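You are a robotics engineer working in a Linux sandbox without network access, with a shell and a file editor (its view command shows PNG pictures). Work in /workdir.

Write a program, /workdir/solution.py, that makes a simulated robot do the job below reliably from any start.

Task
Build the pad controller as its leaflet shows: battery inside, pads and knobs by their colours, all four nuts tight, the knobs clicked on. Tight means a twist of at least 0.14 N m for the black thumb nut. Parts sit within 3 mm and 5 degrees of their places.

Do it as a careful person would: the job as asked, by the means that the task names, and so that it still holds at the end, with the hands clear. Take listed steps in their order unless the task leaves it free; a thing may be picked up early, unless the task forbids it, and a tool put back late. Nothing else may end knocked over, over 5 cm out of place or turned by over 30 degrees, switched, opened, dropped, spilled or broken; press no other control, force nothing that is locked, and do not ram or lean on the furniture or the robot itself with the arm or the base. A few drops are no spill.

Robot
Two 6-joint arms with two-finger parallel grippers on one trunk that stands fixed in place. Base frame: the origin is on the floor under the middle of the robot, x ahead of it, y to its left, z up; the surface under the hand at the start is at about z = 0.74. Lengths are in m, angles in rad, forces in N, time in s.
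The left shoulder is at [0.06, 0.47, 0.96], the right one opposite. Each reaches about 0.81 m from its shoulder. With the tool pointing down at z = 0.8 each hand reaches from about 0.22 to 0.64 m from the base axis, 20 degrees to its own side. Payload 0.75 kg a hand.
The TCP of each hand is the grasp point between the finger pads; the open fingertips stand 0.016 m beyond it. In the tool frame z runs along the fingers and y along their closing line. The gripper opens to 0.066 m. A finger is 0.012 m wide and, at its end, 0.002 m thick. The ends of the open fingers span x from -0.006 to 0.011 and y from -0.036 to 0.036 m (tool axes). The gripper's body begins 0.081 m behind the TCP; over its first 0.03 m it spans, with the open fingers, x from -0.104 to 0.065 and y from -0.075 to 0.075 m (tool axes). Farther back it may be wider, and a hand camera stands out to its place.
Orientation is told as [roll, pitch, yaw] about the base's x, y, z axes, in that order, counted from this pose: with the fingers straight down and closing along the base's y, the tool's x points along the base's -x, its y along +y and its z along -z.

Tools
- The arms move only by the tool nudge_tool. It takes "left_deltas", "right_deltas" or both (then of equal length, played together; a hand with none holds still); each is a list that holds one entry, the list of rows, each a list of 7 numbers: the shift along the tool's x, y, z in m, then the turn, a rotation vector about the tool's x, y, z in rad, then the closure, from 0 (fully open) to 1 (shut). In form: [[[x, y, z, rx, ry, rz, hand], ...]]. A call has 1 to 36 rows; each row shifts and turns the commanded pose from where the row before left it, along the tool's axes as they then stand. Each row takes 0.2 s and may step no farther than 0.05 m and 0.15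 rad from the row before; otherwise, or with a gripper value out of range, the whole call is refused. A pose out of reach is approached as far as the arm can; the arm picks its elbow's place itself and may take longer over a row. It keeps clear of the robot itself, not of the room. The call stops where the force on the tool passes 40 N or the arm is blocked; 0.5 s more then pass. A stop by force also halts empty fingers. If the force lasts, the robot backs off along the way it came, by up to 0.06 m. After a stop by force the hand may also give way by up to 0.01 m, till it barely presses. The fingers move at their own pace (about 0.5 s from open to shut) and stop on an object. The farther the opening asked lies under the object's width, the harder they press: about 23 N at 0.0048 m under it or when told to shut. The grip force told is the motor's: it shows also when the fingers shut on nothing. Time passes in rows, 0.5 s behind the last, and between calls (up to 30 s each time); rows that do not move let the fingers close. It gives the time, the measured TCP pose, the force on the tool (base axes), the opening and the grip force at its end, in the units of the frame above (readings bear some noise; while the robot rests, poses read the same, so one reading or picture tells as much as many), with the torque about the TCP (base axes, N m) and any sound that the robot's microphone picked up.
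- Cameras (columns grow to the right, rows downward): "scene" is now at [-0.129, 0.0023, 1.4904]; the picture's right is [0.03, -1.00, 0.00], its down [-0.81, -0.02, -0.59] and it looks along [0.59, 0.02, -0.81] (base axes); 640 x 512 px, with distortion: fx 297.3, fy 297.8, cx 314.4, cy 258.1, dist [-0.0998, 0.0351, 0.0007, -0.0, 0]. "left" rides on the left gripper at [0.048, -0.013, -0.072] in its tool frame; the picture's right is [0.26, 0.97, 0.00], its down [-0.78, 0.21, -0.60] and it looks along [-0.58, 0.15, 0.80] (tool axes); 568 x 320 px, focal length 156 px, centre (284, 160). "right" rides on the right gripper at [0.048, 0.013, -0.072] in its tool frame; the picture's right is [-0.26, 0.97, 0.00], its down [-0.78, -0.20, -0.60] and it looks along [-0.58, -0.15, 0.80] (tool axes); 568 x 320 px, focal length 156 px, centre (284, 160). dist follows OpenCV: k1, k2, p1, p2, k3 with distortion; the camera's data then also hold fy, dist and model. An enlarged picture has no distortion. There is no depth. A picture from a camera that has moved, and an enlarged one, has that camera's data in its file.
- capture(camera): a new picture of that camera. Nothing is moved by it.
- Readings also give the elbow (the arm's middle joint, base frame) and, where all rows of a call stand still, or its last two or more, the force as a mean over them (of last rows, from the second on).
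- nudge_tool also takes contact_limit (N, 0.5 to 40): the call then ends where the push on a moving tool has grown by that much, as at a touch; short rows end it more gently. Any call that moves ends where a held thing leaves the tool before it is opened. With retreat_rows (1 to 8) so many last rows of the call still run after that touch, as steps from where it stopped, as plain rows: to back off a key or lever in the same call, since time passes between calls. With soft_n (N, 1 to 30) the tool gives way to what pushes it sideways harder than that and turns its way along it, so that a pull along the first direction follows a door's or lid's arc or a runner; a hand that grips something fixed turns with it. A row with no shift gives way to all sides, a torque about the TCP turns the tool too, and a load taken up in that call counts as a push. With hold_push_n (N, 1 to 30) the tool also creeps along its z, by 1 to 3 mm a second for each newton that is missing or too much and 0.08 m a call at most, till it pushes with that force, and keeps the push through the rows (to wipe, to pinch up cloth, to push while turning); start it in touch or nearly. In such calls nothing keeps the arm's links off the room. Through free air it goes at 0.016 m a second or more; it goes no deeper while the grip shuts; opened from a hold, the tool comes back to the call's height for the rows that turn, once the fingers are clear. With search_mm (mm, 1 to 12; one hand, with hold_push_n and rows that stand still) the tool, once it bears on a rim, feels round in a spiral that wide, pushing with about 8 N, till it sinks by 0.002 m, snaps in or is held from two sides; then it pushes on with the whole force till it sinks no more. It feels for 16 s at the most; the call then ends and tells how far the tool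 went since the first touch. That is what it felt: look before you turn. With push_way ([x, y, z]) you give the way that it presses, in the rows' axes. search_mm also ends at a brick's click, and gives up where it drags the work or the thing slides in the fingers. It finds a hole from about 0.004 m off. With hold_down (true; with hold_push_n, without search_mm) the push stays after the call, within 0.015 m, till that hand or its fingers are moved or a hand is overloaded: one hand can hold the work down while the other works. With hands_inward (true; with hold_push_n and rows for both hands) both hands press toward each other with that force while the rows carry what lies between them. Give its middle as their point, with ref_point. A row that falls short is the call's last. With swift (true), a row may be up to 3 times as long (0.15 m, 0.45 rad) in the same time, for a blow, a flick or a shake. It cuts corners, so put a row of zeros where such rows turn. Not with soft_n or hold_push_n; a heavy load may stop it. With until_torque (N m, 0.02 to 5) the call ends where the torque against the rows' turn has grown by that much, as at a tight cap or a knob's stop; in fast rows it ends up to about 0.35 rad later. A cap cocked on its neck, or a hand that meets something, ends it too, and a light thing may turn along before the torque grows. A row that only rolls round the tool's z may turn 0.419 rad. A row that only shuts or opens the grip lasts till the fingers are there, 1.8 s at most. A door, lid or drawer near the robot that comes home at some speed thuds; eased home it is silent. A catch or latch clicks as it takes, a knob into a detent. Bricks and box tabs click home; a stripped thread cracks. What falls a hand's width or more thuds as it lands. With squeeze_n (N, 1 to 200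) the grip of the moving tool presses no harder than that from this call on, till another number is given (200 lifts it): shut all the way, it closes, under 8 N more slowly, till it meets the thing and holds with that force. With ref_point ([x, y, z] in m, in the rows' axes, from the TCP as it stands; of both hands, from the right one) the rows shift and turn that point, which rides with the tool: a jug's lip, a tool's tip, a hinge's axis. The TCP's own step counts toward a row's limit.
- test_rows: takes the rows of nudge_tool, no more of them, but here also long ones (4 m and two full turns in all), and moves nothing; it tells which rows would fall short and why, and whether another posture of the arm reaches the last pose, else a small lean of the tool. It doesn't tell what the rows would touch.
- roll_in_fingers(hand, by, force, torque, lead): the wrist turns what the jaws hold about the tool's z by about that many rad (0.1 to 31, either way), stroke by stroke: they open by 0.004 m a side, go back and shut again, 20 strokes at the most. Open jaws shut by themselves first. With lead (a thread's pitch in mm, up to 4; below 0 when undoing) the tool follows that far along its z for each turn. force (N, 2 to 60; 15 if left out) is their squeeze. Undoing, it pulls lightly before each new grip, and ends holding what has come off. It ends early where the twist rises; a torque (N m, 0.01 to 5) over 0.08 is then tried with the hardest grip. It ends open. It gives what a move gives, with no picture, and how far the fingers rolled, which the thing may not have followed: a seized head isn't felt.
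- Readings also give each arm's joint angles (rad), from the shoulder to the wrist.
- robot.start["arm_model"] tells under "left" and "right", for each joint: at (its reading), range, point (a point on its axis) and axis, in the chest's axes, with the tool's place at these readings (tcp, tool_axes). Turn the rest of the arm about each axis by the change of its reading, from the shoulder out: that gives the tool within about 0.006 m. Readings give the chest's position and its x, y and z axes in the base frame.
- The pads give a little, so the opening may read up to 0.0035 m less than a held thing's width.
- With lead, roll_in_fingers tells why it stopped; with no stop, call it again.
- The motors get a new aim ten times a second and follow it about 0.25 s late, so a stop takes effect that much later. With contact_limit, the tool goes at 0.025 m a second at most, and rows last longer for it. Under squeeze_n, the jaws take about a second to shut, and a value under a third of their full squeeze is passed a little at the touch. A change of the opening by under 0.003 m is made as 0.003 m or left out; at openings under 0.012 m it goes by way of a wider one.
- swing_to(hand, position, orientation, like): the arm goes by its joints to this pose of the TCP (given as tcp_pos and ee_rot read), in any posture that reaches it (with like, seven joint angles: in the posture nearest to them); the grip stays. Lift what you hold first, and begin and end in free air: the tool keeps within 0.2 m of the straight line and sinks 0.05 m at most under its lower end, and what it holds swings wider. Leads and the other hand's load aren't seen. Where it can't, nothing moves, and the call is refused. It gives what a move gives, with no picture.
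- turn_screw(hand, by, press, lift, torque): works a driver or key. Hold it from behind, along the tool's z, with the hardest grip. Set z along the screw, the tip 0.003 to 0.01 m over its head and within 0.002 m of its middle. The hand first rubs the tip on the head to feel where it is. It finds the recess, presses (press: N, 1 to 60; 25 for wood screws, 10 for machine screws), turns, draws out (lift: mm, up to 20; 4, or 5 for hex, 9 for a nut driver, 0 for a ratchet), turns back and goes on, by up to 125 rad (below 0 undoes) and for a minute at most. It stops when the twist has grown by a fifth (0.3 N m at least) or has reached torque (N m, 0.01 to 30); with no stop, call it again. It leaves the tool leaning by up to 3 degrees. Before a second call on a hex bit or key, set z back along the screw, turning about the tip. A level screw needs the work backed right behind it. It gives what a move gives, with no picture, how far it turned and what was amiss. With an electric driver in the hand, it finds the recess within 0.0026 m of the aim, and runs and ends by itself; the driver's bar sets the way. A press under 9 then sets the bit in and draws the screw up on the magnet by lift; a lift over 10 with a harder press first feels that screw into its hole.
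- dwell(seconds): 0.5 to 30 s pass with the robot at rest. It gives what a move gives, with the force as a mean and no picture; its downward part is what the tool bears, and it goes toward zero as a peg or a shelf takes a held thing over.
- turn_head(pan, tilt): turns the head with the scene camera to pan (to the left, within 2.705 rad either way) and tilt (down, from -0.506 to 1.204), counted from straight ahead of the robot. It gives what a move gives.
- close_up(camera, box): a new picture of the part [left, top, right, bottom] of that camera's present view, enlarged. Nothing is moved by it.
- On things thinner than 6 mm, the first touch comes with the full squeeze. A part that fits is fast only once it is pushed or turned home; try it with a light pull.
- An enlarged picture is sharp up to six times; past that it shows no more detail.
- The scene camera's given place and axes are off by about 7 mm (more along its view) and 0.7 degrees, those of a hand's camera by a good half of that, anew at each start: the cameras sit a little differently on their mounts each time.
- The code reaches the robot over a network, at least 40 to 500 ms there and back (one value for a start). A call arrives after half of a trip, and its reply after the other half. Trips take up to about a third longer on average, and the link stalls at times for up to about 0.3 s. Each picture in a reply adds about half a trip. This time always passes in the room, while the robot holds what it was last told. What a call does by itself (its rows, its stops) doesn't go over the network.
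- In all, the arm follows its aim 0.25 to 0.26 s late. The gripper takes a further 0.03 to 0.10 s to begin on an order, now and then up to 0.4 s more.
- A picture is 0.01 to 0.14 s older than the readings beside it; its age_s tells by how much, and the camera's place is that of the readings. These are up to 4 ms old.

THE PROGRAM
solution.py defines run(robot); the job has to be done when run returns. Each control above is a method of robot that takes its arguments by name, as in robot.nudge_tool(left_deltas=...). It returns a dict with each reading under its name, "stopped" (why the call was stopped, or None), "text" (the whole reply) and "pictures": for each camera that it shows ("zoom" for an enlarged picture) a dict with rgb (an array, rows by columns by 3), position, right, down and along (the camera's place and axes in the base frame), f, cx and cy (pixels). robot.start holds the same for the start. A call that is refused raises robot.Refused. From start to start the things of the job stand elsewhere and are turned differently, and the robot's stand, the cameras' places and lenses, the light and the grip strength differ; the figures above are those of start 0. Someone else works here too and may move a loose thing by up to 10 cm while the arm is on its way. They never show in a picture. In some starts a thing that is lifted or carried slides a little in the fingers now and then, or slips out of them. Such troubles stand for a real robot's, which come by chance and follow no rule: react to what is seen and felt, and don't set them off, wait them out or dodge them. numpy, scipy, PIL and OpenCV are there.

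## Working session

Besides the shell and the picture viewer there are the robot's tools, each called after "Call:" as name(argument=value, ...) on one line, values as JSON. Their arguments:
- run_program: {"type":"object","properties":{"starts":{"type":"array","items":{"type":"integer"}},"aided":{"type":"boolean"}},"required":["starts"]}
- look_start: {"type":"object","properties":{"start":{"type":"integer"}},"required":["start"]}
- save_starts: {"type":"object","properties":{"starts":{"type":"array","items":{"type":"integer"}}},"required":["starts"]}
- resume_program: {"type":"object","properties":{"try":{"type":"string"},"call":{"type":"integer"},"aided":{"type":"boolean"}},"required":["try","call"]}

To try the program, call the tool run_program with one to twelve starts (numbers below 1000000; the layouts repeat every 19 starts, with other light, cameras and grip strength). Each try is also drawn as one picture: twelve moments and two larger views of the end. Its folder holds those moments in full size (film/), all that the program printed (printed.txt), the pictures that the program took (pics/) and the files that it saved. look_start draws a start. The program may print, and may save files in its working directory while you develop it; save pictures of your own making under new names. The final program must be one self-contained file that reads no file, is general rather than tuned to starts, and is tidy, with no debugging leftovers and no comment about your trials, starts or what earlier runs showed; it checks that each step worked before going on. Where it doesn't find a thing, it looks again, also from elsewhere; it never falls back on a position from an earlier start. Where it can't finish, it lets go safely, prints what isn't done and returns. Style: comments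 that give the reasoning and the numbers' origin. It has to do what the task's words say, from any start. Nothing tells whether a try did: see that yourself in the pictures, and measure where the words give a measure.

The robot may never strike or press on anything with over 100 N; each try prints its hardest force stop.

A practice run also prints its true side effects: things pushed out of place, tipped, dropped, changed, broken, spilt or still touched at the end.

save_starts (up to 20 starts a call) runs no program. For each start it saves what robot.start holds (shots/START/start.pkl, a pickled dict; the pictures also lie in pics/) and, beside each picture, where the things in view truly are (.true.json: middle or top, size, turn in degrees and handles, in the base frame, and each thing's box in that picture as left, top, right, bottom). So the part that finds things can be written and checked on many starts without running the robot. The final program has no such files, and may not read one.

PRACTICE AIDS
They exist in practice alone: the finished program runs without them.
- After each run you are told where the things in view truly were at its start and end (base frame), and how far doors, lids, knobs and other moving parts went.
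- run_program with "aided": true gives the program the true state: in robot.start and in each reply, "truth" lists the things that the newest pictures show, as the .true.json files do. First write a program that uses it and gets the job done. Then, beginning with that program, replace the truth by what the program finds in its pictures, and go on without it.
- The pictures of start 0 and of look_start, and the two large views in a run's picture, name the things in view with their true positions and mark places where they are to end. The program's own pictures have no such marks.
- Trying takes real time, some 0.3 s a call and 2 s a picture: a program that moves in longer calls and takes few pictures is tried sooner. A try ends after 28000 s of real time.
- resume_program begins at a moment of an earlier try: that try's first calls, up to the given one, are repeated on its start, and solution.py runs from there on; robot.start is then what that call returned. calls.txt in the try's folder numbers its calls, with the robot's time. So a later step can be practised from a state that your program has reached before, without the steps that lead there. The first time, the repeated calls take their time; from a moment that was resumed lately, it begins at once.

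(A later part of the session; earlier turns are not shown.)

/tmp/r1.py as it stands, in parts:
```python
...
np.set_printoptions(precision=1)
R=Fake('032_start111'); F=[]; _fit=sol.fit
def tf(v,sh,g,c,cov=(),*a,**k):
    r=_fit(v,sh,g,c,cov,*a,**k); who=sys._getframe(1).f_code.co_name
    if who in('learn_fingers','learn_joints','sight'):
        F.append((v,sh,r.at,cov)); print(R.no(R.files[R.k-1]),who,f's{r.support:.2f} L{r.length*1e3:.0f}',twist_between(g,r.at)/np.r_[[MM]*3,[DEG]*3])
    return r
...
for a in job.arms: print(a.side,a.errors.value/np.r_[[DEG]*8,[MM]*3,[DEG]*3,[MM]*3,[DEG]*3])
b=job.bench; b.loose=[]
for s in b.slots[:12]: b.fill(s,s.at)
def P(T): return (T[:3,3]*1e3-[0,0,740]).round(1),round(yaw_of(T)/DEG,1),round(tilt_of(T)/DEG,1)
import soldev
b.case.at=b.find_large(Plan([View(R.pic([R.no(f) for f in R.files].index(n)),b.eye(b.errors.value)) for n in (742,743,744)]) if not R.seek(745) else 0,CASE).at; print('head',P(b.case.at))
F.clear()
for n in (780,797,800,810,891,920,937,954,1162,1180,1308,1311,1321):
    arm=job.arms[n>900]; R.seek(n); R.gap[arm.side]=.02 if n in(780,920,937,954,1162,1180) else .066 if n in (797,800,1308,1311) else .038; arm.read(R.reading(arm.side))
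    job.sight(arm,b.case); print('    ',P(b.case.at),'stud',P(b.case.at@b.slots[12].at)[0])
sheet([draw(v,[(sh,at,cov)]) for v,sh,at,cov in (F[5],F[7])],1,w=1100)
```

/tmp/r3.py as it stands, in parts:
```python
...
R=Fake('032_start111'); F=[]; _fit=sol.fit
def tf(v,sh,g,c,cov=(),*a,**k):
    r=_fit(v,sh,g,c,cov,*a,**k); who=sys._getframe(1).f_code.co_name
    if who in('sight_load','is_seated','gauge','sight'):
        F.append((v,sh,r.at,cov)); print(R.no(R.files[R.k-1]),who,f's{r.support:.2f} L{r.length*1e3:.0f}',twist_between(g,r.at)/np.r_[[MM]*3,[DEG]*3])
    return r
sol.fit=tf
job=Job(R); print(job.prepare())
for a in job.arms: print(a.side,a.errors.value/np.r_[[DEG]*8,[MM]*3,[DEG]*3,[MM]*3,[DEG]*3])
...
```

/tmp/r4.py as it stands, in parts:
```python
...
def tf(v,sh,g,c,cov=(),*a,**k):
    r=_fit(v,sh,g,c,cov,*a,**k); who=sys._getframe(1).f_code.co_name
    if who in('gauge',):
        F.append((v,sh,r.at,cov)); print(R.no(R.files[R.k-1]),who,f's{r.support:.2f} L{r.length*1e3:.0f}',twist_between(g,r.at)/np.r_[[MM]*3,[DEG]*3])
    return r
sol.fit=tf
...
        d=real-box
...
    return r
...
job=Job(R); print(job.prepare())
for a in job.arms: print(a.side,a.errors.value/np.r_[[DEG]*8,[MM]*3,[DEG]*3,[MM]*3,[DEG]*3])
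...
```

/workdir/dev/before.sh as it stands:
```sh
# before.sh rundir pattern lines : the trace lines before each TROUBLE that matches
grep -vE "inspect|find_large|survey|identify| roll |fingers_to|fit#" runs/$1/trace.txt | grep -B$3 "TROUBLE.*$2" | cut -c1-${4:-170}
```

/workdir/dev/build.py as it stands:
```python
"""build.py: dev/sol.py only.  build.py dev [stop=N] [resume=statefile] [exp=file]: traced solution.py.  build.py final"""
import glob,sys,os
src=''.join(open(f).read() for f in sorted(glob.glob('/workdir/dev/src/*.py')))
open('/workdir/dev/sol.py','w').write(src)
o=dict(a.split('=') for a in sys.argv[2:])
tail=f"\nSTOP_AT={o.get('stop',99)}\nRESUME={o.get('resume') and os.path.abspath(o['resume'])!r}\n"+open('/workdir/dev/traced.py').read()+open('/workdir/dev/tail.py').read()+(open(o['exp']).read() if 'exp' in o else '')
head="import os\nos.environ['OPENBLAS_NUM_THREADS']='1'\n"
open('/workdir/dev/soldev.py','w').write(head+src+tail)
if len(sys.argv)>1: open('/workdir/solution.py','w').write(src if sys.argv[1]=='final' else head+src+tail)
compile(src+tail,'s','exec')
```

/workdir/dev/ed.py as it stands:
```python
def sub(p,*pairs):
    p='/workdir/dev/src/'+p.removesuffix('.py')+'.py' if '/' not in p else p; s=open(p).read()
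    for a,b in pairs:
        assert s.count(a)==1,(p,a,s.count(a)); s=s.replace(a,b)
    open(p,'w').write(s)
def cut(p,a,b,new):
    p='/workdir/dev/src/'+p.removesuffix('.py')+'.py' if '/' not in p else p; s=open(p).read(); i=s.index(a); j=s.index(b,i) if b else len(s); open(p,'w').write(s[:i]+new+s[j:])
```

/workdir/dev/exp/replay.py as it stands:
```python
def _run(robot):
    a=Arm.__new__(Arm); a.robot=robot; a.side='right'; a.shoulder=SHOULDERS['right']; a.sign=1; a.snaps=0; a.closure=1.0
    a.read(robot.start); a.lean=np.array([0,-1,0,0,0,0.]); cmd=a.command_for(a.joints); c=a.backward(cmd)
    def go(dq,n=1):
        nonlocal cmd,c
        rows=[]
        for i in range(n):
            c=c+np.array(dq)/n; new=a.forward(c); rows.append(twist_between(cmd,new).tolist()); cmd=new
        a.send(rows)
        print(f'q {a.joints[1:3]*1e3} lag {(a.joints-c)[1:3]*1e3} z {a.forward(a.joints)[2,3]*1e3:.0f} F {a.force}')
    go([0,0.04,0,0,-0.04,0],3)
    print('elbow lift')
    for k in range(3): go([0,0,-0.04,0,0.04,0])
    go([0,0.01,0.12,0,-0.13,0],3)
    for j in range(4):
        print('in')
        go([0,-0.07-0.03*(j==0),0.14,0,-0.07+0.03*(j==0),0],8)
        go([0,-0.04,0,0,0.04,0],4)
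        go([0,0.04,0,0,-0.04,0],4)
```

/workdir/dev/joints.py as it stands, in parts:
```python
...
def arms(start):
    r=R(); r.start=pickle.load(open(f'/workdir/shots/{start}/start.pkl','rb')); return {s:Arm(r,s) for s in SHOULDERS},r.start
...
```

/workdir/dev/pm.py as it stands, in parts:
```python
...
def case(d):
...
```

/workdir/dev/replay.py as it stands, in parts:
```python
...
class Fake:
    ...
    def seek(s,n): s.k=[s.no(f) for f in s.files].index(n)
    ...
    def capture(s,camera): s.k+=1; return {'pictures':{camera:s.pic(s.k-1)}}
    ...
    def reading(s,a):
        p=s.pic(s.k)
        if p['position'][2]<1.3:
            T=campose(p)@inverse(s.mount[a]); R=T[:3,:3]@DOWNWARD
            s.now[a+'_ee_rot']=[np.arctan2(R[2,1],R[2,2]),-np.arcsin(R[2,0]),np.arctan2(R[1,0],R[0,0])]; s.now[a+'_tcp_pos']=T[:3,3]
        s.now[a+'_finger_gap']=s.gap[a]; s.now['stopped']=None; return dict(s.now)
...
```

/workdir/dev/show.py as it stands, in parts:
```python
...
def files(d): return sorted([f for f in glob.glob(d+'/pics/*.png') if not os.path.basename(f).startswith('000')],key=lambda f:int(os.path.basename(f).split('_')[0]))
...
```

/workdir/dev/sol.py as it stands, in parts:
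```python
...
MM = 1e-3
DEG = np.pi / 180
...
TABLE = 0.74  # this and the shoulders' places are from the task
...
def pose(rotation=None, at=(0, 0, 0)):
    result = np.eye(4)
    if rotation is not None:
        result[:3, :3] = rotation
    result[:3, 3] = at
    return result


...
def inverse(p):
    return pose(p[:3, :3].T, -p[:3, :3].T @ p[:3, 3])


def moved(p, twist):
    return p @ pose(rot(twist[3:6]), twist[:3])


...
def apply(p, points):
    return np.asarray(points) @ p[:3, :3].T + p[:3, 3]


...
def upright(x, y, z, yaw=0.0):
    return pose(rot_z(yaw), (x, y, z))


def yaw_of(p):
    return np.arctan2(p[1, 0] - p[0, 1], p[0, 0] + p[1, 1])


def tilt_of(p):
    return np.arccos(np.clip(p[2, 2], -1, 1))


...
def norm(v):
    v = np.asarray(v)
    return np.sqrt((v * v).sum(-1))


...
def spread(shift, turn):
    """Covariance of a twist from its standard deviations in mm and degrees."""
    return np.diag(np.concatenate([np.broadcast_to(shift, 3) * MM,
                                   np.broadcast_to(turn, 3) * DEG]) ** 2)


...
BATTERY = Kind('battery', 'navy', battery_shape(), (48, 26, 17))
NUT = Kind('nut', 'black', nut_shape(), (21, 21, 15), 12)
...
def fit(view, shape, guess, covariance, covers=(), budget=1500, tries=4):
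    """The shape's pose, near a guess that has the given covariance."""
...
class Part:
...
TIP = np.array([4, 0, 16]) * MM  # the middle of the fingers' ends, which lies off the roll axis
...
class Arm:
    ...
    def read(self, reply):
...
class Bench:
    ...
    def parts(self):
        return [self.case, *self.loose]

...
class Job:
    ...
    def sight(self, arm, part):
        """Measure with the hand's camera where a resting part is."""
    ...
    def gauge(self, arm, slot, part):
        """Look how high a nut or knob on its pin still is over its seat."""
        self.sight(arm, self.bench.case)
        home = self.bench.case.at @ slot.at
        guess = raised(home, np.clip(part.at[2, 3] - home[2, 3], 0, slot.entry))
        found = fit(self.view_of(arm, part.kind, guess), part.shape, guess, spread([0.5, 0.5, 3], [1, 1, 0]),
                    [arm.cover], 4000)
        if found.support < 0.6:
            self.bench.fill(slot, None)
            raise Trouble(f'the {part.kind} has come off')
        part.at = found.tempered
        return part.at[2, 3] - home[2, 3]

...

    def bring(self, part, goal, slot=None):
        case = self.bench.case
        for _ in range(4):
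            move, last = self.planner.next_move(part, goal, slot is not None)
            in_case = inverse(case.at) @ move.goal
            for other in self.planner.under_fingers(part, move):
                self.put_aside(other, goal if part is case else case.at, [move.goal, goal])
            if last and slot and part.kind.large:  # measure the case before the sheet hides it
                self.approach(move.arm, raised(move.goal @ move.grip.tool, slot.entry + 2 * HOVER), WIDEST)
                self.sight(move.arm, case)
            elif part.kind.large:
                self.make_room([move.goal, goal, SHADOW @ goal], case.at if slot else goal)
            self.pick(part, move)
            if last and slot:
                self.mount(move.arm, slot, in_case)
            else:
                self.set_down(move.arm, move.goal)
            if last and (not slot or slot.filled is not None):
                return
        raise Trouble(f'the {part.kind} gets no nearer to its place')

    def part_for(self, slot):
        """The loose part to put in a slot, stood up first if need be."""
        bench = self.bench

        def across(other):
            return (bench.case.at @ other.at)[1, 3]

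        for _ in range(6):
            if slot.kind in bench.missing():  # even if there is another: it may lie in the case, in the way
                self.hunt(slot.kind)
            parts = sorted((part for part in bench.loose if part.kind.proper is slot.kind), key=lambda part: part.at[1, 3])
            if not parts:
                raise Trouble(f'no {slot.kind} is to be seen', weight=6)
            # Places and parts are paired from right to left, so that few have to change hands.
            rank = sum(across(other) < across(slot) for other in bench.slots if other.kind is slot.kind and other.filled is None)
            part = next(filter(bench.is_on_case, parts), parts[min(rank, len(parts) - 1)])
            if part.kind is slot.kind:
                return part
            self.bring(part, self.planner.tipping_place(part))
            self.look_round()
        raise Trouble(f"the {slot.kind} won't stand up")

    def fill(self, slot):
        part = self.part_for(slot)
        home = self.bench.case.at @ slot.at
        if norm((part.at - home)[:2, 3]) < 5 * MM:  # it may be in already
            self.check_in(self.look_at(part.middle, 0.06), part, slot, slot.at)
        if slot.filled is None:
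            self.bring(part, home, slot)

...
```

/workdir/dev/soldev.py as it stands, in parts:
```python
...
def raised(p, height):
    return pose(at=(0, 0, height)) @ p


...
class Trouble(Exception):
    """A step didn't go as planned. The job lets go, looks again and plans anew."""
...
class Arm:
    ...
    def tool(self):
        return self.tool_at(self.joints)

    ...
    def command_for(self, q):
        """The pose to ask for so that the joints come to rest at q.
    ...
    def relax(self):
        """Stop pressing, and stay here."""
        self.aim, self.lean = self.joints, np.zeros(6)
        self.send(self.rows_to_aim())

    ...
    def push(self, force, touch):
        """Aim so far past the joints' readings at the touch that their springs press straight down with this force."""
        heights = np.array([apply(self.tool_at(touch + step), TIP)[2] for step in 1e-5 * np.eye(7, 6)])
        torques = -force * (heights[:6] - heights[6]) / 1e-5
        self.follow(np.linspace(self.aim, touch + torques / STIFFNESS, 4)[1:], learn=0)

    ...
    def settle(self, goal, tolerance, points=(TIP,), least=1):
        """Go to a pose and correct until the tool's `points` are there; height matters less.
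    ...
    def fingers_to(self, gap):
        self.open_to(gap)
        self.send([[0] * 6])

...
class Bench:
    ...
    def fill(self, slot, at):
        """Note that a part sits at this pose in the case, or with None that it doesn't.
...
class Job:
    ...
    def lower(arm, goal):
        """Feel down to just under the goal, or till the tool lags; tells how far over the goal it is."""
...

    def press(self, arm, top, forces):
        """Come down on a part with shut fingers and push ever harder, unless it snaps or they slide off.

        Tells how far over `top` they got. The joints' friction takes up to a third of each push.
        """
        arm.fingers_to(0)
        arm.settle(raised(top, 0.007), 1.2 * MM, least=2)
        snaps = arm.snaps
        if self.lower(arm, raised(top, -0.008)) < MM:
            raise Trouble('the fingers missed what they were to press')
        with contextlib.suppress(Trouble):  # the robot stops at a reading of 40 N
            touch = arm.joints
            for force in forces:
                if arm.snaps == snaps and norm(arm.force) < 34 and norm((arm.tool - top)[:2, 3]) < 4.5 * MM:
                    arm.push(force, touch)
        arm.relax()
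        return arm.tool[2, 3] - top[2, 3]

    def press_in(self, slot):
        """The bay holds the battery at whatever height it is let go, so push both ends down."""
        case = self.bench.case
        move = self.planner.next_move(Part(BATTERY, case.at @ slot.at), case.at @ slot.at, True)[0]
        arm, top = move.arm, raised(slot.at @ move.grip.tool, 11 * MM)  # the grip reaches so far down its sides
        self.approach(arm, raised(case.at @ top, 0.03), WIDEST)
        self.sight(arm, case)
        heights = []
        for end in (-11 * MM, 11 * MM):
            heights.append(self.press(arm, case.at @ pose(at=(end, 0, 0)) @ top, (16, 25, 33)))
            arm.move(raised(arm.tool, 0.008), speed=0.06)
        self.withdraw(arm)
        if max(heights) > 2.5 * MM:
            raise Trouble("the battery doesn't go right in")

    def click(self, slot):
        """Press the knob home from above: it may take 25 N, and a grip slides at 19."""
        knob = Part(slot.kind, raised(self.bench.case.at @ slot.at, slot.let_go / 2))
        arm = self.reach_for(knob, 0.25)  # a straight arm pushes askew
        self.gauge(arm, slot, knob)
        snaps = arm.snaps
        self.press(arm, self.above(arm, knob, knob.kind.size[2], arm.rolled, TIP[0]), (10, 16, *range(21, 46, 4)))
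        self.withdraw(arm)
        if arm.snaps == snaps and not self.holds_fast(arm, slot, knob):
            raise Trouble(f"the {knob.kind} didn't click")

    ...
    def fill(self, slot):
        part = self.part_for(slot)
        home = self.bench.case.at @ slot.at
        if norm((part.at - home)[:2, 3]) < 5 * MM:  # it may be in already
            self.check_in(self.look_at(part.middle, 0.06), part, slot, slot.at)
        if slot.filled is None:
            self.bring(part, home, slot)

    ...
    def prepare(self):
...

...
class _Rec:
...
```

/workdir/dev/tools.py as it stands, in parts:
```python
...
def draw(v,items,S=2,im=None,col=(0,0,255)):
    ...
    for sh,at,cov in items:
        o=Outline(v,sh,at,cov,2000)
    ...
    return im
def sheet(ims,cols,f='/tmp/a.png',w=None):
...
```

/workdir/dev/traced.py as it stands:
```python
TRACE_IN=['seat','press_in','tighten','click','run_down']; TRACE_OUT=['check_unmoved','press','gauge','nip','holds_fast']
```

View /tmp/a.png

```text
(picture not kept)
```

```bash
cd /workdir/dev && python - <<'EOF'
s=open('/tmp/r3.py').read()
s=s.replace("job=Job(R);",'''_cu=R.close_up
def cu(camera,box):
    n=R.no(R.files[R.k]); r=_cu(); p=r['pictures']['zoom']
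    if camera!='scene':
        c=R.start['pictures'][camera]; z=p['f']/c['f']; h,w=p['rgb'].shape[:2]
        real=np.array([c['cx']-p['cx']/z,c['cy']-p['cy']/z,0,0]); real[2:]=real[:2]+[w/z,h/z]
        d=real-box
        if abs(d).max()>.5: print(n,'box real-replay: centre',(d[:2]+d[2:])/2,'size',(d[2:]-d[:2]),'of',box[2]-box[0])
    return r
R.close_up=cu
job=Job(R);''').replace("in('sight_load','is_seated','gauge','sight')","in('gauge',)")
s=s[:s.index('sheet(')]
open('/tmp/r4.py','w').write(s)
EOF
python /tmp/r4.py 2>&1 | grep -v stud | cut -c1-120 | tail -40
```

```text
27 box real-replay: centre [-0.1  0.2] size [0.8 0.5] of 389.53999999999996
30 box real-replay: centre [-0.1  0.3] size [0.9 0.5] of 389.49
57 box real-replay: centre [0.1 0.2] size [0.9 0.5] of 398.6
59 box real-replay: centre [0.1 0.2] size [0.9 0.5] of 398.63
70 box real-replay: centre [0.2 0.2] size [0.6 0.3] of 400.20000000000005
73 box real-replay: centre [0.3 0.2] size [0.6 0.3] of 400.39
True
left [-1.   0.1 -0.1  2.8  0.5 -4.3 -0.  -0.2 -4.7  8.2  0.  -0.   0.   0.   3.1 -1.3 -2.8  0.3 -0.3 -0. ]
right [ 0.7  0.1 -0.1  0.9 -1.3  2.6 -0.1  0.   1.3 -1.7  0.9  0.1  0.1  0.  -1.5  0.2 -0.8 -0.1  0.2  0.1]
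head (array([362.8,   8.1,   0.8]), np.float64(179.9), np.float64(0.1))
910 box real-replay: centre [-1.1  3.2] size [-10.5  -5.9] of 143.42
(array([ 488.7, -201. ,    0.7]), np.float64(0.0), np.float64(0.0))
918 box real-replay: centre [-2.9  0.5] size [-8.8 -5. ] of 184.45
920 box real-replay: centre [0.2 0.2] size [0.5 0.3] of 400.42999999999995
921 box real-replay: centre [-2.5  0.8] size [-9.6 -5.4] of 174.66
937 box real-replay: centre [0.2 0.2] size [0.5 0.3] of 400.42999999999995
938 box real-replay: centre [-2.5  0.9] size [-9.7 -5.4] of 174.04
954 box real-replay: centre [0.2 0.2] size [0.5 0.3] of 400.42999999999995
955 box real-replay: centre [-2.5  1. ] size [-9.8 -5.5] of 174.5
975 box real-replay: centre [0.2 0.2] size [0.5 0.3] of 400.42999999999995
976 box real-replay: centre [-2.5  1. ] size [-10.   -5.7] of 174.08
992 box real-replay: centre [0.2 0.2] size [0.5 0.3] of 400.42999999999995
993 box real-replay: centre [-2.6  1. ] size [-10.1  -5.7] of 174.04
1125 box real-replay: centre [-2.7  1.5] size [-10.2  -5.7] of 185.91
(array([ 489.9, -199.7,   12.8]), np.float64(0.4), np.float64(0.5))
1134 box real-replay: centre [0.9 0.9] size [-9.7 -5.4] of 151.95999999999998
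1311 box real-replay: centre [0.2 0.2] size [0.5 0.3] of 400.42999999999995
1312 box real-replay: centre [-3.6  0.3] size [-4.5 -2.5] of 137.59
1312 gauge s0.92 L105 [-0.6  0.1  0.9  0.5 -0.3  0. ]
0.007225497180608276
1321 box real-replay: centre [0.2 0.2] size [0.5 0.3] of 400.42999999999995
1322 box real-replay: centre [-5.1  1. ] size [-4.6 -2.6] of 171.48
1322 gauge s0.93 L107 [-0.6 -0.1 -1.9 -1.   0.9  0. ]
0.0054803807242437275
```

```bash
cd /workdir/dev && python - <<'EOF'
s=open('/tmp/r1.py').read()
s=s[:s.index('F.clear()')].replace("F.append((v,sh,r.at,cov)); print(","F.append((v,sh,r.at,cov)); (")+'''
arm=job.arms[1]; slot=b.slots[12]
def at(n,gap): R.seek(n); R.gap['right']=gap; arm.read(R.reading('right'))
rng=np.random.default_rng(0); bad=[]
for n,gap in ((920,.02),(937,.02),(1162,.02),(1311,.066),(1321,.038)):
    job.load=Part(NUT,pose()) if gap<.03 else None
    at(n,gap); job.held=inverse(arm.tool)@upright(*(apply(arm.tool,TIP)-[0,0,.005]))
    job.sight(arm,b.case); good=b.case.at; print(n,b.case.support)
    for k in range(25):
        b.case.at=moved(good,rng.normal(size=6)*[.002,.002,0,0,0,.015]); at(n,gap)
        try: job.sight(arm,b.case)
        except Trouble: print('   lost'); continue
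        e=((b.case.at-good)@slot.at)[:3,3]*1e3
        if norm(e)>1: print('  ',e,round(b.case.support,2)); bad.append(F[-1])
    b.case.at=good
sheet([draw(x[0],[x[1:4]]) for x in bad[:1]+bad[-1:]],2,w=800)
'''
open('/tmp/r5.py','w').write(s)
EOF
python /tmp/r5.py 2>&1 | cut -c1-120 | tail -n +5 | head -40
```

```text
920 0.8307960995879776
937 0.8369609767839786
1162 0.8224046405061687
1311 0.806634314218075
1321 0.7058194382042088
Traceback (most recent call last):
  File "/tmp/r5.py", line 33, in <module>
    sheet([draw(x[0],[x[1:4]]) for x in bad[:1]+bad[-1:]],2,w=800)
    ~~~~~^^^^^^^^^^^^^^^^^^^^^^^^^^^^^^^^^^^^^^^^^^^^^^^^^^^^^^^^^
  File "/workdir/dev/tools.py", line 27, in sheet
    h=max(i.shape[0] for i in ims); w=max(i.shape[1] for i in ims)
ValueError: max() iterable argument is empty
```

```bash
cd /workdir && cat > /tmp/e.py <<'EOF'
import sys; sys.path.insert(0,'dev')
from ed import *
sub('80_job',('''    def bring(self, part, goal, slot=None):
        case = self.bench.case
        for _ in range(4):
''','''    def bring(self, part, goal=None, slot=None):
        """Take a part to a pose on the bench, or into a slot."""
        case = self.bench.case
        for _ in range(4):
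            goal = case.at @ slot.at if slot else goal
'''),
('self.bring(part, home, slot)','self.bring(part, slot=slot)'),
('''        home = self.bench.case.at @ slot.at
        if norm((part.at - home)[:2, 3]) < 5 * MM:  # it may be in already''','''        if norm((part.at - self.bench.case.at @ slot.at)[:2, 3]) < 7 * MM:  # it may be in already'''),
('''            part = next(filter(bench.is_on_case, parts), parts[min(rank, len(parts) - 1)])
''','''            part = min(filter(bench.is_on_case, parts), key=lambda part: norm(part.middle - place(slot)),
                       default=parts[min(rank, len(parts) - 1)])
'''),
('''        def across(other):
            return (bench.case.at @ other.at)[1, 3]
''','''        def place(other):
            return (bench.case.at @ other.at)[:3, 3]
'''),
('''            rank = sum(across(other) < across(slot) for other in bench.slots if other.kind is slot.kind and other.filled is None)
''','''            rank = sum(place(other)[1] < place(slot)[1] for other in bench.slots
                       if other.kind is slot.kind and other.filled is None)
'''))
EOF
python /tmp/e.py
for f in runs/0{1,2,3}*/trace.txt; do awk -v f=$f '/STEP/{s=$4} /TROUBLE.*case (is not where|has been)/{print f, s, $4}' $f; done | sort | uniq -c | cut -c1-70 | head -30; ls -d runs/0{2,3}*/trace.txt | wc -l; python dev/pics.py 032_start102 list 330 620
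```

```text
      1 runs/016_start0/trace.txt  sight
      7 runs/022_start7/trace.txt  sight
      1 runs/027_start12/trace.txt 11 sight
      1 runs/027_start14/trace.txt 12 sight
      1 runs/027_start14/trace.txt 8 sight
      1 runs/028_start52/trace.txt 4 sight
75
231@332 446,-85,115 | 233@338 386,-408,106 | 243@350 387,-407,137 | 246@352 511,-99,154 | 252@360 508,-100,128 | 254@362 299,-45,131 | 264@370 299,-41,159 | 266@372 H | 267@373 H | 268@375 H | 269@375 H | 270@376 H | 271@377 H | 274@381 388,-404,136 | 280@386 386,-404,111 | 282@388 340,-90,121 | 283@389 340,-90,121 | 298@406 339,-92,142 | 299@406 339,-92,142 | 301@407 339,-88,144 | 332@444 H | 334@449 H | 335@449 H | 336@449 H | 337@450 H | 338@450 H | 339@450 H | 341@458 340,-84,144 | 372@492 H | 373@492 H | 374@492 H | 375@492 H | 376@493 H | 378@495 H | 379@501 H | 381@502 341,-86,140 | 412@535 H | 413@536 H | 414@536 H | 415@536 H | 416@537 H | 417@539 H | 418@545 H | 421@548 340,-86,142 | 453@579 H | 454@581 H | 455@589 H | 456@589 H | 457@596 H | 458@596 H | 459@598 H | 461@600 341,-86,142
```

```bash
cd /workdir && sh dev/before.sh 028_start52 "case is not where" 6 170 | head -10; grep -A12 "case is not where" runs/028_start52/trace.txt | grep -o "survey.*case([^)]*)" | head -1 | cut -c1-100; cd dev; python - <<'EOF'
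s=open('/tmp/r1.py').read()
s=s[:s.index('b=job.bench')].replace('032_start111','032_start102').replace("in('learn_fingers','learn_joints','sight')","in('learn_fingers','sight','<module>')")+'''
b=job.bench; b.loose=[]
def P(T): return (T[:3,3]*1e3-[0,0,740]).round(1),round(float(yaw_of(T)/DEG),1),round(float(tilt_of(T)/DEG),1)
b.case.at=upright(.356,-.038,TABLE,89*DEG)
for side in (0,1):
  arm=job.arms[side]
  def at(n,gap): R.seek(n); R.gap[arm.side]=gap; arm.read(R.reading(arm.side))
  at(301,.066); print(arm.side,P(arm.tool),arm.joints)
arm=job.arms[int(sys.argv[1])]; F.clear()
for n in (298,301,341,381,421,461):
    at(n,.066); job.sight(arm,b.case); home=b.case.at@b.slots[0].at
    r=sol.fit(F[-1][0],BATTERY.shape,home,spread([1,1,3],[3,3,2]),[arm.cover],8000); print('   ',P(b.case.at))
sheet([draw(x[0],[x[1:4]]) for x in (F[3],F[5],F[10],F[11])],2,w=700)
'''
open('/tmp/r6.py','w').write(s)
EOF
python /tmp/r6.py 1 2>&1 | cut -c1-150 | tail -32
```

```text
 859   1642   sight_load left = None held tip-in-part [-0.4  0.4  4.8] up-in-tool [1.  0.6] gap 24.2 true-est [-3.7  0.1 -1.3] y180.0 t1  
 866   1650   settle (347.1 6.7 59.9 y179.8 t1.1) 0.90 arr(4, 3) = 0.43  [7 calls] 
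 866   1650   > seat left (347.1 6.7 50.9 y179.8 t1.1) 3.00
 870   1654     lower left (347.1 6.7 50.9 y179.8 t1.1) = 4.25 F[-1.9  2.8 11.5] tool(347.2 6.7 55.1 y179.8 t1.3) [4 calls] 
 874   1660     lower left (345.8 6.7 50.9 y179.8 t1.1) = 4.04 F[-0.4  1.4  7.9] tool(347.3 6.9 54.9 y179.6 t1.4)  
 877   1664     lower left (347.7 5.6 50.9 y179.8 t1.1) = 1.43 F[-2.7  4.  10.6] tool(347.9 7.1 52.3 y179.6 t1.2) [2 calls] 
 882   1679   TROUBLE sight the case is not where it was
17 learn_fingers s0.97 L216 [-2.  -0.1  8.1  0.   0.  -0.1]
19 learn_fingers s0.92 L225 [-2.1 -0.1  8.1  0.  -0.  -0.2]
22 learn_fingers s0.89 L200 [-0.   0.  -0.   0.1  0.   0. ]
25 learn_fingers s0.98 L214 [-0.  -0.   0.  -0.1 -0.1 -0.2]
45 learn_fingers s0.94 L192 [ 4.1 -0.1 -1.9  0.5  0.1  0.3]
47 learn_fingers s0.95 L205 [ 4.  -0.1 -1.8  0.6  0.1  0.4]
51 learn_fingers s0.99 L197 [ 0.  -0.  -0.   0.2 -0.1  0.2]
53 learn_fingers s0.98 L207 [-0.   0.   0.1  0.3 -0.1  0.3]
True
left [ 0.5  0.   0.4 -1.7  0.2 -2.6  0.  -0.  -1.2 -4.3  3.5  0.1 -0.  -0.   0.7  2.8 -7.6 -0.3 -0.1  0.1]
right [-0.   0.3 -0.4  0.   0.6 -4.6 -0.  -0.1 -3.  -2.1  1.1  0.1  0.1 -0.   0.8  1.6  3.9 -0.2  0.2 -0.2]
left (array([354.7, -42.7,  72.4]), 29.5, 177.9) [ 1.   1.1  0.6 -0.   1.4  2. ]
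right (array([352.3, -43. ,  71.8]), 119.8, 179.6) [ 1.   0.8  1.3 -0.   1.1 -0.5]
298 sight s0.75 L778 [-9.5  4.4 -0.2 -0.2  0.3  0.9]
298 <module> s0.94 L183 [-3.  -0.1  1.6 -1.7  4.5  0.1]
    (array([351.4, -47.4,  -0.2]), 89.9, 0.3)
301 sight s0.77 L716 [ 0.1 -0.  -0.3 -0.2  0.3  0. ]
301 <module> s0.85 L155 [-0.6 -0.1 -2.2 -1.4 -0.5  1.3]
    (array([351.5, -47.3,  -0.3]), 90.0, 0.3)
341 sight s0.75 L695 [ 0.1  0.  -0.4 -0.2  0.3 -0.1]
341 <module> s0.84 L183 [ 1.3  0.9 -0.7  6.2 -4.4  2.2]
    (array([351.4, -47.2,  -0.4]), 89.9, 0.3)
381 sight s0.77 L694 [-0.1 -0.1 -0.2 -0.1  0.3  0. ]
381 <module> s0.84 L188 [ 0.4  1.6 -3.7  8.1 -1.6  1.7]
    (array([351.5, -47.3,  -0.2]), 89.9, 0.3)
421 sight s0.73 L704 [-0.3  0.  -0.5 -0.2  0.3 -0.1]
421 <module> s0.91 L185 [ 1.2  0.9 -1.1  5.5 -2.3  2.4]
    (array([351.5, -47.6,  -0.5]), 89.9, 0.3)
461 sight s0.76 L700 [ 0.4 -0.2 -0.2 -0.2  0.3 -0. ]
461 <module> s0.85 L155 [ 0.8 -0.  -0.1  0.1 -1.7  0.9]
    (array([351.6, -47.2,  -0.2]), 89.9, 0.3)
```

View /tmp/a.png

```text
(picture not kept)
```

```bash
cd /workdir && grep -h " press .* 16 25 33" runs/033*/trace.txt | cut -c1-110; grep -B14 -A19 "> press_in" runs/033_start102/trace.txt | cut -c1-150; sed -n '301,332p' runs/032_start102/calls.txt | awk '{printf "%s ",$2}'
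```

```text
 298    389   press right (354.2 -38.7 39.2 y90.2 t0.1) 16 25 33 = 0.02  [11 calls] 
 310    400   press right (354.1 -16.7 39.2 y90.2 t0.1) 16 25 33 = 0.02  [11 calls] 
 276    374   press right (356.7 -9.2 40.2 y89.2 t9.6) 16 25 33 = 0.24  [12 calls] 
 289    387   press right (357.0 12.8 40.1 y89.2 t9.6) 16 25 33 = 0.09  [12 calls] 
 297    419   press left (346.3 7.3 40.6 y-90.1 t0.2) 16 25 33 = -0.20  [11 calls] 
 309    430   press left (346.3 29.3 40.5 y-90.1 t0.2) 16 25 33 = 0.13  [11 calls] 
 243    341   press right (334.2 -14.4 40.8 y89.2 t9.9) 16 25 33 = 0.17  [11 calls] 
 256    353   press right (334.5 7.6 40.8 y89.2 t9.9) 16 25 33 = -0.08  [12 calls] 
 223    339   press right (370.8 -20.3 38.8 y100.8 t9.8) 16 25 33 = 0.85  [11 calls] 
 236    354   press right (366.7 1.3 38.7 y100.8 t9.8) 16 25 33 = 0.50  [12 calls] 
 269    371   press left (365.4 9.8 38.9 y-179.9 t10.1) 16 25 33 = 0.50  [12 calls] 
 281    383   press left (343.4 9.8 38.8 y-179.9 t10.1) 16 25 33 = 0.64  [11 calls] 
 244    344     fit#72 sight_load s0.80 L129 d[-1.1  0.4  1.6  0.8  0.2 -0.2]
 244    344     fit#72 sight_load s0.80 L131 d[-1.1  0.4  1.6  0.9  0.2 -0.1]
 244    344   sight_load right = None held tip-in-part [0.7 0.3 4.5] up-in-tool [-9.8 -0.1] gap 25.2 true-est [3.  5.2 1. ] y90.0 t1  
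 244    344   > seat right slot battery [0. 0.] (357.0 1.8 26.8 y88.3 t9.5)
 247    347     settle (357.0 1.8 38.8 y88.3 t9.5) 0.80 arr(4, 3) = 0.79  [3 calls] 
 252    351     lower right (357.0 1.8 26.8 y88.3 t9.5) = 3.22 F[-2.1 -2.1  5.2] tool(357.8 3.3 30.0 y88.6 t9.8) [5 calls] 
 256    354     lower right (357.0 1.8 26.8 y88.3 t9.5) = 2.11 F[-2.2 -3.2  3.6] tool(358.0 3.0 28.9 y88.5 t9.8) [3 calls] 
 258    357   fingers_to 31.60 = None gap 31.3 tool(358.5 3.6 29.3 y88.3 t10.0)  
 260    359   fingers_to 66.00 = None gap 65.9 tool(359.8 4.8 72.0 y88.2 t10.5)  
 261    359     fit#73 sight s0.85 L594 d[ 0.1  0.4 -1.2 -0.1  0.4  0.1]
 261    359   sight right case(357.2 -0.4 -1.2 y89.2 t0.4) = None (356.8 -0.3 -1.2 y89.3 t0.4) true-est [3.3 6.1 0.6] y89.0 t0  
 262    359     fit#74 is_seated s0.85 L179 d[ 0.6 -0.8  3.3  0.1  0.1  0. ]
 262    359     fit#74 is_seated s0.80 L177 d[ 0.8 -0.5 -0.9  2.3 -0.2  0.4]
 262    359   is_seated right battery(358.4 1.0 8.0 y89.4 t0.2) (356.8 -0.2 5.9 y89.3 t0.4) = True (357.7 1.0 7.9 y89.2 t0.3) true-est [3.3 6.  1.6] y
 262    359 > press_in slot battery [0. 0.]
 262    359   by_way_of battery(356.8 -0.2 5.9 y89.3 t0.4) (356.8 -0.2 5.9 y89.3 t0.4) True = move right c15.3 lean-10 at[0.7 0.  6.9] gy0 ->(500.0 -1
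 262    359   next_move battery(356.8 -0.2 5.9 y89.3 t0.4) (356.8 -0.2 5.9 y89.3 t0.4) True = move right c14.8 lean-10 at[0.7 0.  6.9] gy0 ->(356.8 -0
 264    362     fit#75 sight s0.79 L684 d[-0.1 -0.1 -1.3 -0.1  0.4 -0.1]
 264    362   sight right case(356.8 -0.3 -1.2 y89.3 t0.4) = None (356.9 -0.3 -1.3 y89.2 t0.4) true-est [3.2 6.2 0.7] y89.0 t0  
 265    363   fingers_to 0 = None gap 0.0 tool(357.9 1.3 70.5 y89.4 t9.7)  
 268    366   settle (356.7 -9.2 47.2 y89.2 t9.6) 1.20 = 0.73  [3 calls] 
 272    370   lower right (356.7 -9.2 32.2 y89.2 t9.6) = 8.25 F[-2.7 -3.8  8.3] tool(356.3 -10.7 40.5 y88.9 t9.6) [4 calls] 
 273    371   push 16 arr(6,) = None F[ 1.4  3.3 13.4] tool(356.3 -10.8 40.5 y88.9 t9.6)  
 274    372   push 25 arr(6,) = None F[ 3.2  3.2 19.9] tool(356.4 -11.0 40.5 y88.9 t9.7)  
 275    374   push 33 arr(6,) = None F[ 4.7  7.3 25.8] tool(356.5 -11.1 40.5 y88.7 t9.7)  
 276    374   press right (356.7 -9.2 40.2 y89.2 t9.6) 16 25 33 = 0.24  [12 calls] 
 278    376   fingers_to 0 = None gap 0.0 tool(354.6 -12.3 47.0 y88.8 t9.3)  
 280    378   settle (357.0 12.8 47.1 y89.2 t9.6) 1.20 = 1.05  [2 calls] 
 285    382   lower right (357.0 12.8 32.1 y89.2 t9.6) = 7.99 F[ -7.5 -11.9  14.1] tool(355.9 12.2 40.1 y89.0 t9.7) [5 calls] 
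 286    384   push 16 arr(6,) = None F[ 2.1  3.6 16.6] tool(356.0 12.0 40.1 y89.0 t9.8)  
 287    385   push 25 arr(6,) = None F[ 4.7  6.2 21. ] tool(356.0 12.0 40.1 y89.0 t9.8)  
 288    386   push 33 arr(6,) = None F[ 4.6  8.3 26.4] tool(356.1 11.9 40.1 y89.0 t9.8)  
 289    387   press right (357.0 12.8 40.1 y89.2 t9.6) 16 25 33 = 0.09  [12 calls] 
 292    390   fingers_to 66.00 = None gap 65.7 tool(355.4 12.9 91.2 y89.0 t9.7)  
407.2 409.5 414.9 415.0 416.4 417.6 418.4 419.3 420.1 421.0 422.2 423.4 424.7 425.6 426.6 427.4 428.4 429.3 430.3 431.1 431.9 432.8 433.6 434.8 436.1 437.3 438.1 439.0 440.4 441.6 443.1 443.9 
```

```bash
cd /workdir && cat > /tmp/e.py <<'EOF'
import sys; sys.path.insert(0,'dev')
from ed import *
cut('80_job','    def press(self, arm, top, forces):','    def press_in(','''    def press(self, arm, top, depth):
        """Come down on a part with shut fingers and push ever harder, till it snaps or they are `depth` under `top`.

        Tells how far over `top` they ended. A push fit may take 25 N, and the joints' friction takes
        up to a third of each push.
        """
        arm.fingers_to(0)
        arm.settle(raised(top, 0.007), 1.2 * MM, least=2)
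        snaps = arm.snaps
        if self.lower(arm, raised(top, -0.008)) < MM:
            raise Trouble('the fingers missed what they were to press')
        with contextlib.suppress(Trouble):  # the robot stops at a reading of 40 N
            touch = arm.joints
            for force in (10, 16, 21, 25, 29, 33, 37, 41, 45):
                way = (arm.tool - top)[:3, 3]
                if arm.snaps == snaps and way[2] > -depth and norm(way[:2]) < 4.5 * MM and norm(arm.force) < 34:
                    arm.push(force, touch)
        arm.relax()
        return arm.tool[2, 3] - top[2, 3]

''')
sub('80_job',('@ top, (16, 25, 33)))','@ top, -0.5 * MM))'),('TIP[0]), (10, 16, *range(21, 46, 4)))','TIP[0]), slot.entry)'))
EOF
python /tmp/e.py && python dev/build.py dev && cat > dev/exp/from_untraced.py <<'EOF'
import sys; sys.path.insert(0,'/workdir/dev')
import replay, soldev as S
from soldev import *
def run(robot):
    D=S._D; D.txt=open('trace.txt','w'); D.fits=open('fits.pkl','wb'); D.keys=set(robot.start)
    R=replay.Fake('032_start102'); job=S.Job(R); job.prepare()
    D.robot=rec=S._Rec(robot); job.robot=job.bench.head.robot=rec
    for a in job.arms:
        a.robot=a.camera.robot=rec
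    r=rec.dwell(seconds=.5)
    b=job.bench; b.loose=[]; b.case.at=upright(.3515,-.0473,TABLE,90*DEG); b.fill(b.slots[0],b.slots[0].at)
    for a in job.arms: a.read(r); a.aim=a.joints; a.lean=np.zeros(6); a.command=a.command_for(a.aim); a.closure=0.
    def truth(): print([(t['centre'],t['tilt']) for t in rec.capture(camera='right')['truth'] if 'batt' in t['name']])
    truth()
    try: job.press_in(b.slots[0])
    except Trouble as t: print(t)
    truth()
EOF
cp dev/exp/from_untraced.py solution.py
```

```text
(no output)
```

Call:
resume_program(try="032_start102", call=341, aided=true)

```text
start 102: the program ran to its end; ended at 508 s after 41 calls; force stops 0; side effects: none; picture: runs/035_start102/film.png
truly, at the start (base frame, m): pad controller case middle [0.563, -0.101, 0.765], turned 90.0 degrees; block battery middle [0.4, -0.072, 0.748], turned -173.0 degrees; green circuit board middle [0.525, 0.221, 0.765], turned -13.0 degrees; red drum pad middle [0.441, 0.073, 0.747], turned -177.0 degrees; yellow drum pad middle [0.388, 0.016, 0.747], turned -80.0 degrees; green drum pad middle [0.373, 0.09, 0.747], turned 38.0 degrees; blue drum pad middle [0.368, 0.162, 0.747], turned -69.0 degrees; blue drum pad middle [0.315, -0.021, 0.747], turned 6.0 degrees; red drum pad middle [0.306, 0.217, 0.747], turned 14.0 degrees; green drum pad middle [0.454, 0.024, 0.747], turned 72.0 degrees; white face plate middle [0.595, -0.358, 0.759], turned -86.0 degrees; black thumb nut middle [0.411, -0.158, 0.747], turned -3.0 degrees; black thumb nut middle [0.382, -0.23, 0.747], turned 48.0 degrees; black thumb nut middle [0.393, -0.31, 0.747], turned -57.0 degrees; black thumb nut middle [0.485, -0.409, 0.747], turned 62.0 degrees; small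 orange knob middle [0.323, -0.077, 0.748], turned 37.0 degrees
truly, at the end (base frame, m): pad controller case middle [0.354, -0.043, 0.765], turned 90.0 degrees; block battery middle [0.353, -0.044, 0.758], turned 90.0 degrees; green circuit board middle [0.525, 0.221, 0.765], turned -13.0 degrees; red drum pad middle [0.303, 0.161, 0.747], turned 180.0 degrees; yellow drum pad middle [0.439, 0.098, 0.747], turned -85.0 degrees; green drum pad middle [0.373, 0.09, 0.747], turned 38.0 degrees; blue drum pad middle [0.368, 0.162, 0.747], turned -69.0 degrees; blue drum pad middle [0.445, -0.254, 0.747], turned 0.0 degrees; red drum pad middle [0.306, 0.217, 0.747], turned 14.0 degrees; yellow drum pad middle [0.498, 0.209, 0.748], turned -86.0 degrees; green drum pad middle [0.304, 0.103, 0.747], turned 180.0 degrees; white face plate middle [0.595, -0.358, 0.759], turned -86.0 degrees; black thumb nut middle [0.445, -0.193, 0.747], turned -4.0 degrees; black thumb nut middle [0.382, -0.23, 0.747], turned 48.0 degrees; black thumb nut middle [0.393, -0.31, 0.747], turned -57.0 degrees; small orange knob middle [0.466, -0.314, 0.748], turned 7.0 degrees
[([0.353, -0.045, 0.758], 6)]
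the battery doesn't go right in
[([0.353, -0.044, 0.758], 5)]
```

```bash
cd /workdir && python dev/build.py final; d=$(ls -d runs/*_start102* | tail -1); echo $d; grep -A40 "> press_in" $d/trace.txt | grep "lower\|push\|press" | cut -c1-130
```

```text
runs/035_start102
   2    466 > press_in slot battery [0. 0.]
  10    474   lower right (352.5 -53.9 31.7 y89.9 t0.2) = 11.58 F[-1.8 -4.1 10.1] tool(353.3 -54.4 43.3 y89.7 t0.3) [3 calls] 
  11    476   push 10 arr(6,) = None F[ 0.4  2.9 10. ] tool(353.3 -54.4 43.3 y89.9 t0.5)  
  12    477   push 16 arr(6,) = None F[-2.5 -2.9 16.2] tool(353.2 -54.9 43.3 y89.9 t0.5)  
  13    478   push 21 arr(6,) = None F[-1.5 -2.2 19.8] tool(353.2 -54.9 43.3 y90.0 t0.3)  
  14    479   push 25 arr(6,) = None F[ 3.   3.  21.8] tool(353.2 -55.0 43.3 y90.0 t0.5)  
  15    480   push 29 arr(6,) = None F[ 1.5  2.  24.3] tool(353.2 -55.0 43.3 y90.0 t0.5)  
  16    482   push 33 arr(6,) = None F[-1.4 -2.1 26.5] tool(353.2 -55.0 43.3 y90.0 t0.6)  
  17    483   push 37 arr(6,) = None F[ 2.6  2.7 31.9] tool(353.3 -54.9 43.3 y90.0 t0.6)  
  18    484   push 41 arr(6,) = None F[-0.9 -1.4 30.4] tool(353.3 -55.0 43.3 y90.0 t0.6)  
  19    485   push 45 arr(6,) = None F[-1.6 -0.8 32.8] tool(353.3 -55.0 43.3 y90.0 t0.6)  
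  20    486   press right (352.5 -53.9 39.7 y89.9 t0.2) -0.50 = 3.67  [16 calls] 
  28    494   lower right (352.5 -31.9 31.7 y89.9 t0.2) = 9.64 F[-2.5 -4.8 10.1] tool(352.4 -31.5 41.4 y89.9 t0.3) [4 calls] 
  29    495   push 10 arr(6,) = None F[-0.6 -2.3 11.2] tool(352.4 -31.5 41.4 y89.9 t0.5)  
  30    496   push 16 arr(6,) = None F[-1.4  0.  16.6] tool(352.5 -31.4 41.4 y89.9 t0.3)  
  31    497   push 21 arr(6,) = None F[-0.9  0.1 19.8] tool(352.6 -31.4 41.4 y89.9 t0.3)  
  32    498   push 25 arr(6,) = None F[ 1.3  1.3 23. ] tool(352.7 -31.4 41.3 y89.9 t0.4)  
  33    500   push 29 arr(6,) = None F[ 1.   0.1 23.8] tool(352.6 -31.4 41.4 y89.9 t0.4)  
  34    501   push 33 arr(6,) = None F[-1.8 -2.  23.6] tool(352.6 -31.5 41.4 y90.0 t0.4)  
  35    502   push 37 arr(6,) = None F[ 0.6  0.3 30.4] tool(352.7 -31.4 41.3 y90.0 t0.4)  
  36    503   push 41 arr(6,) = None F[ 2.5  3.6 34.7] tool(352.8 -31.4 41.3 y90.0 t0.4)  
  37    504   press right (352.5 -31.9 39.7 y89.9 t0.2) -0.50 = 3.74  [16 calls] 
  40    508   TROUBLE press_in the battery doesn't go right in
```

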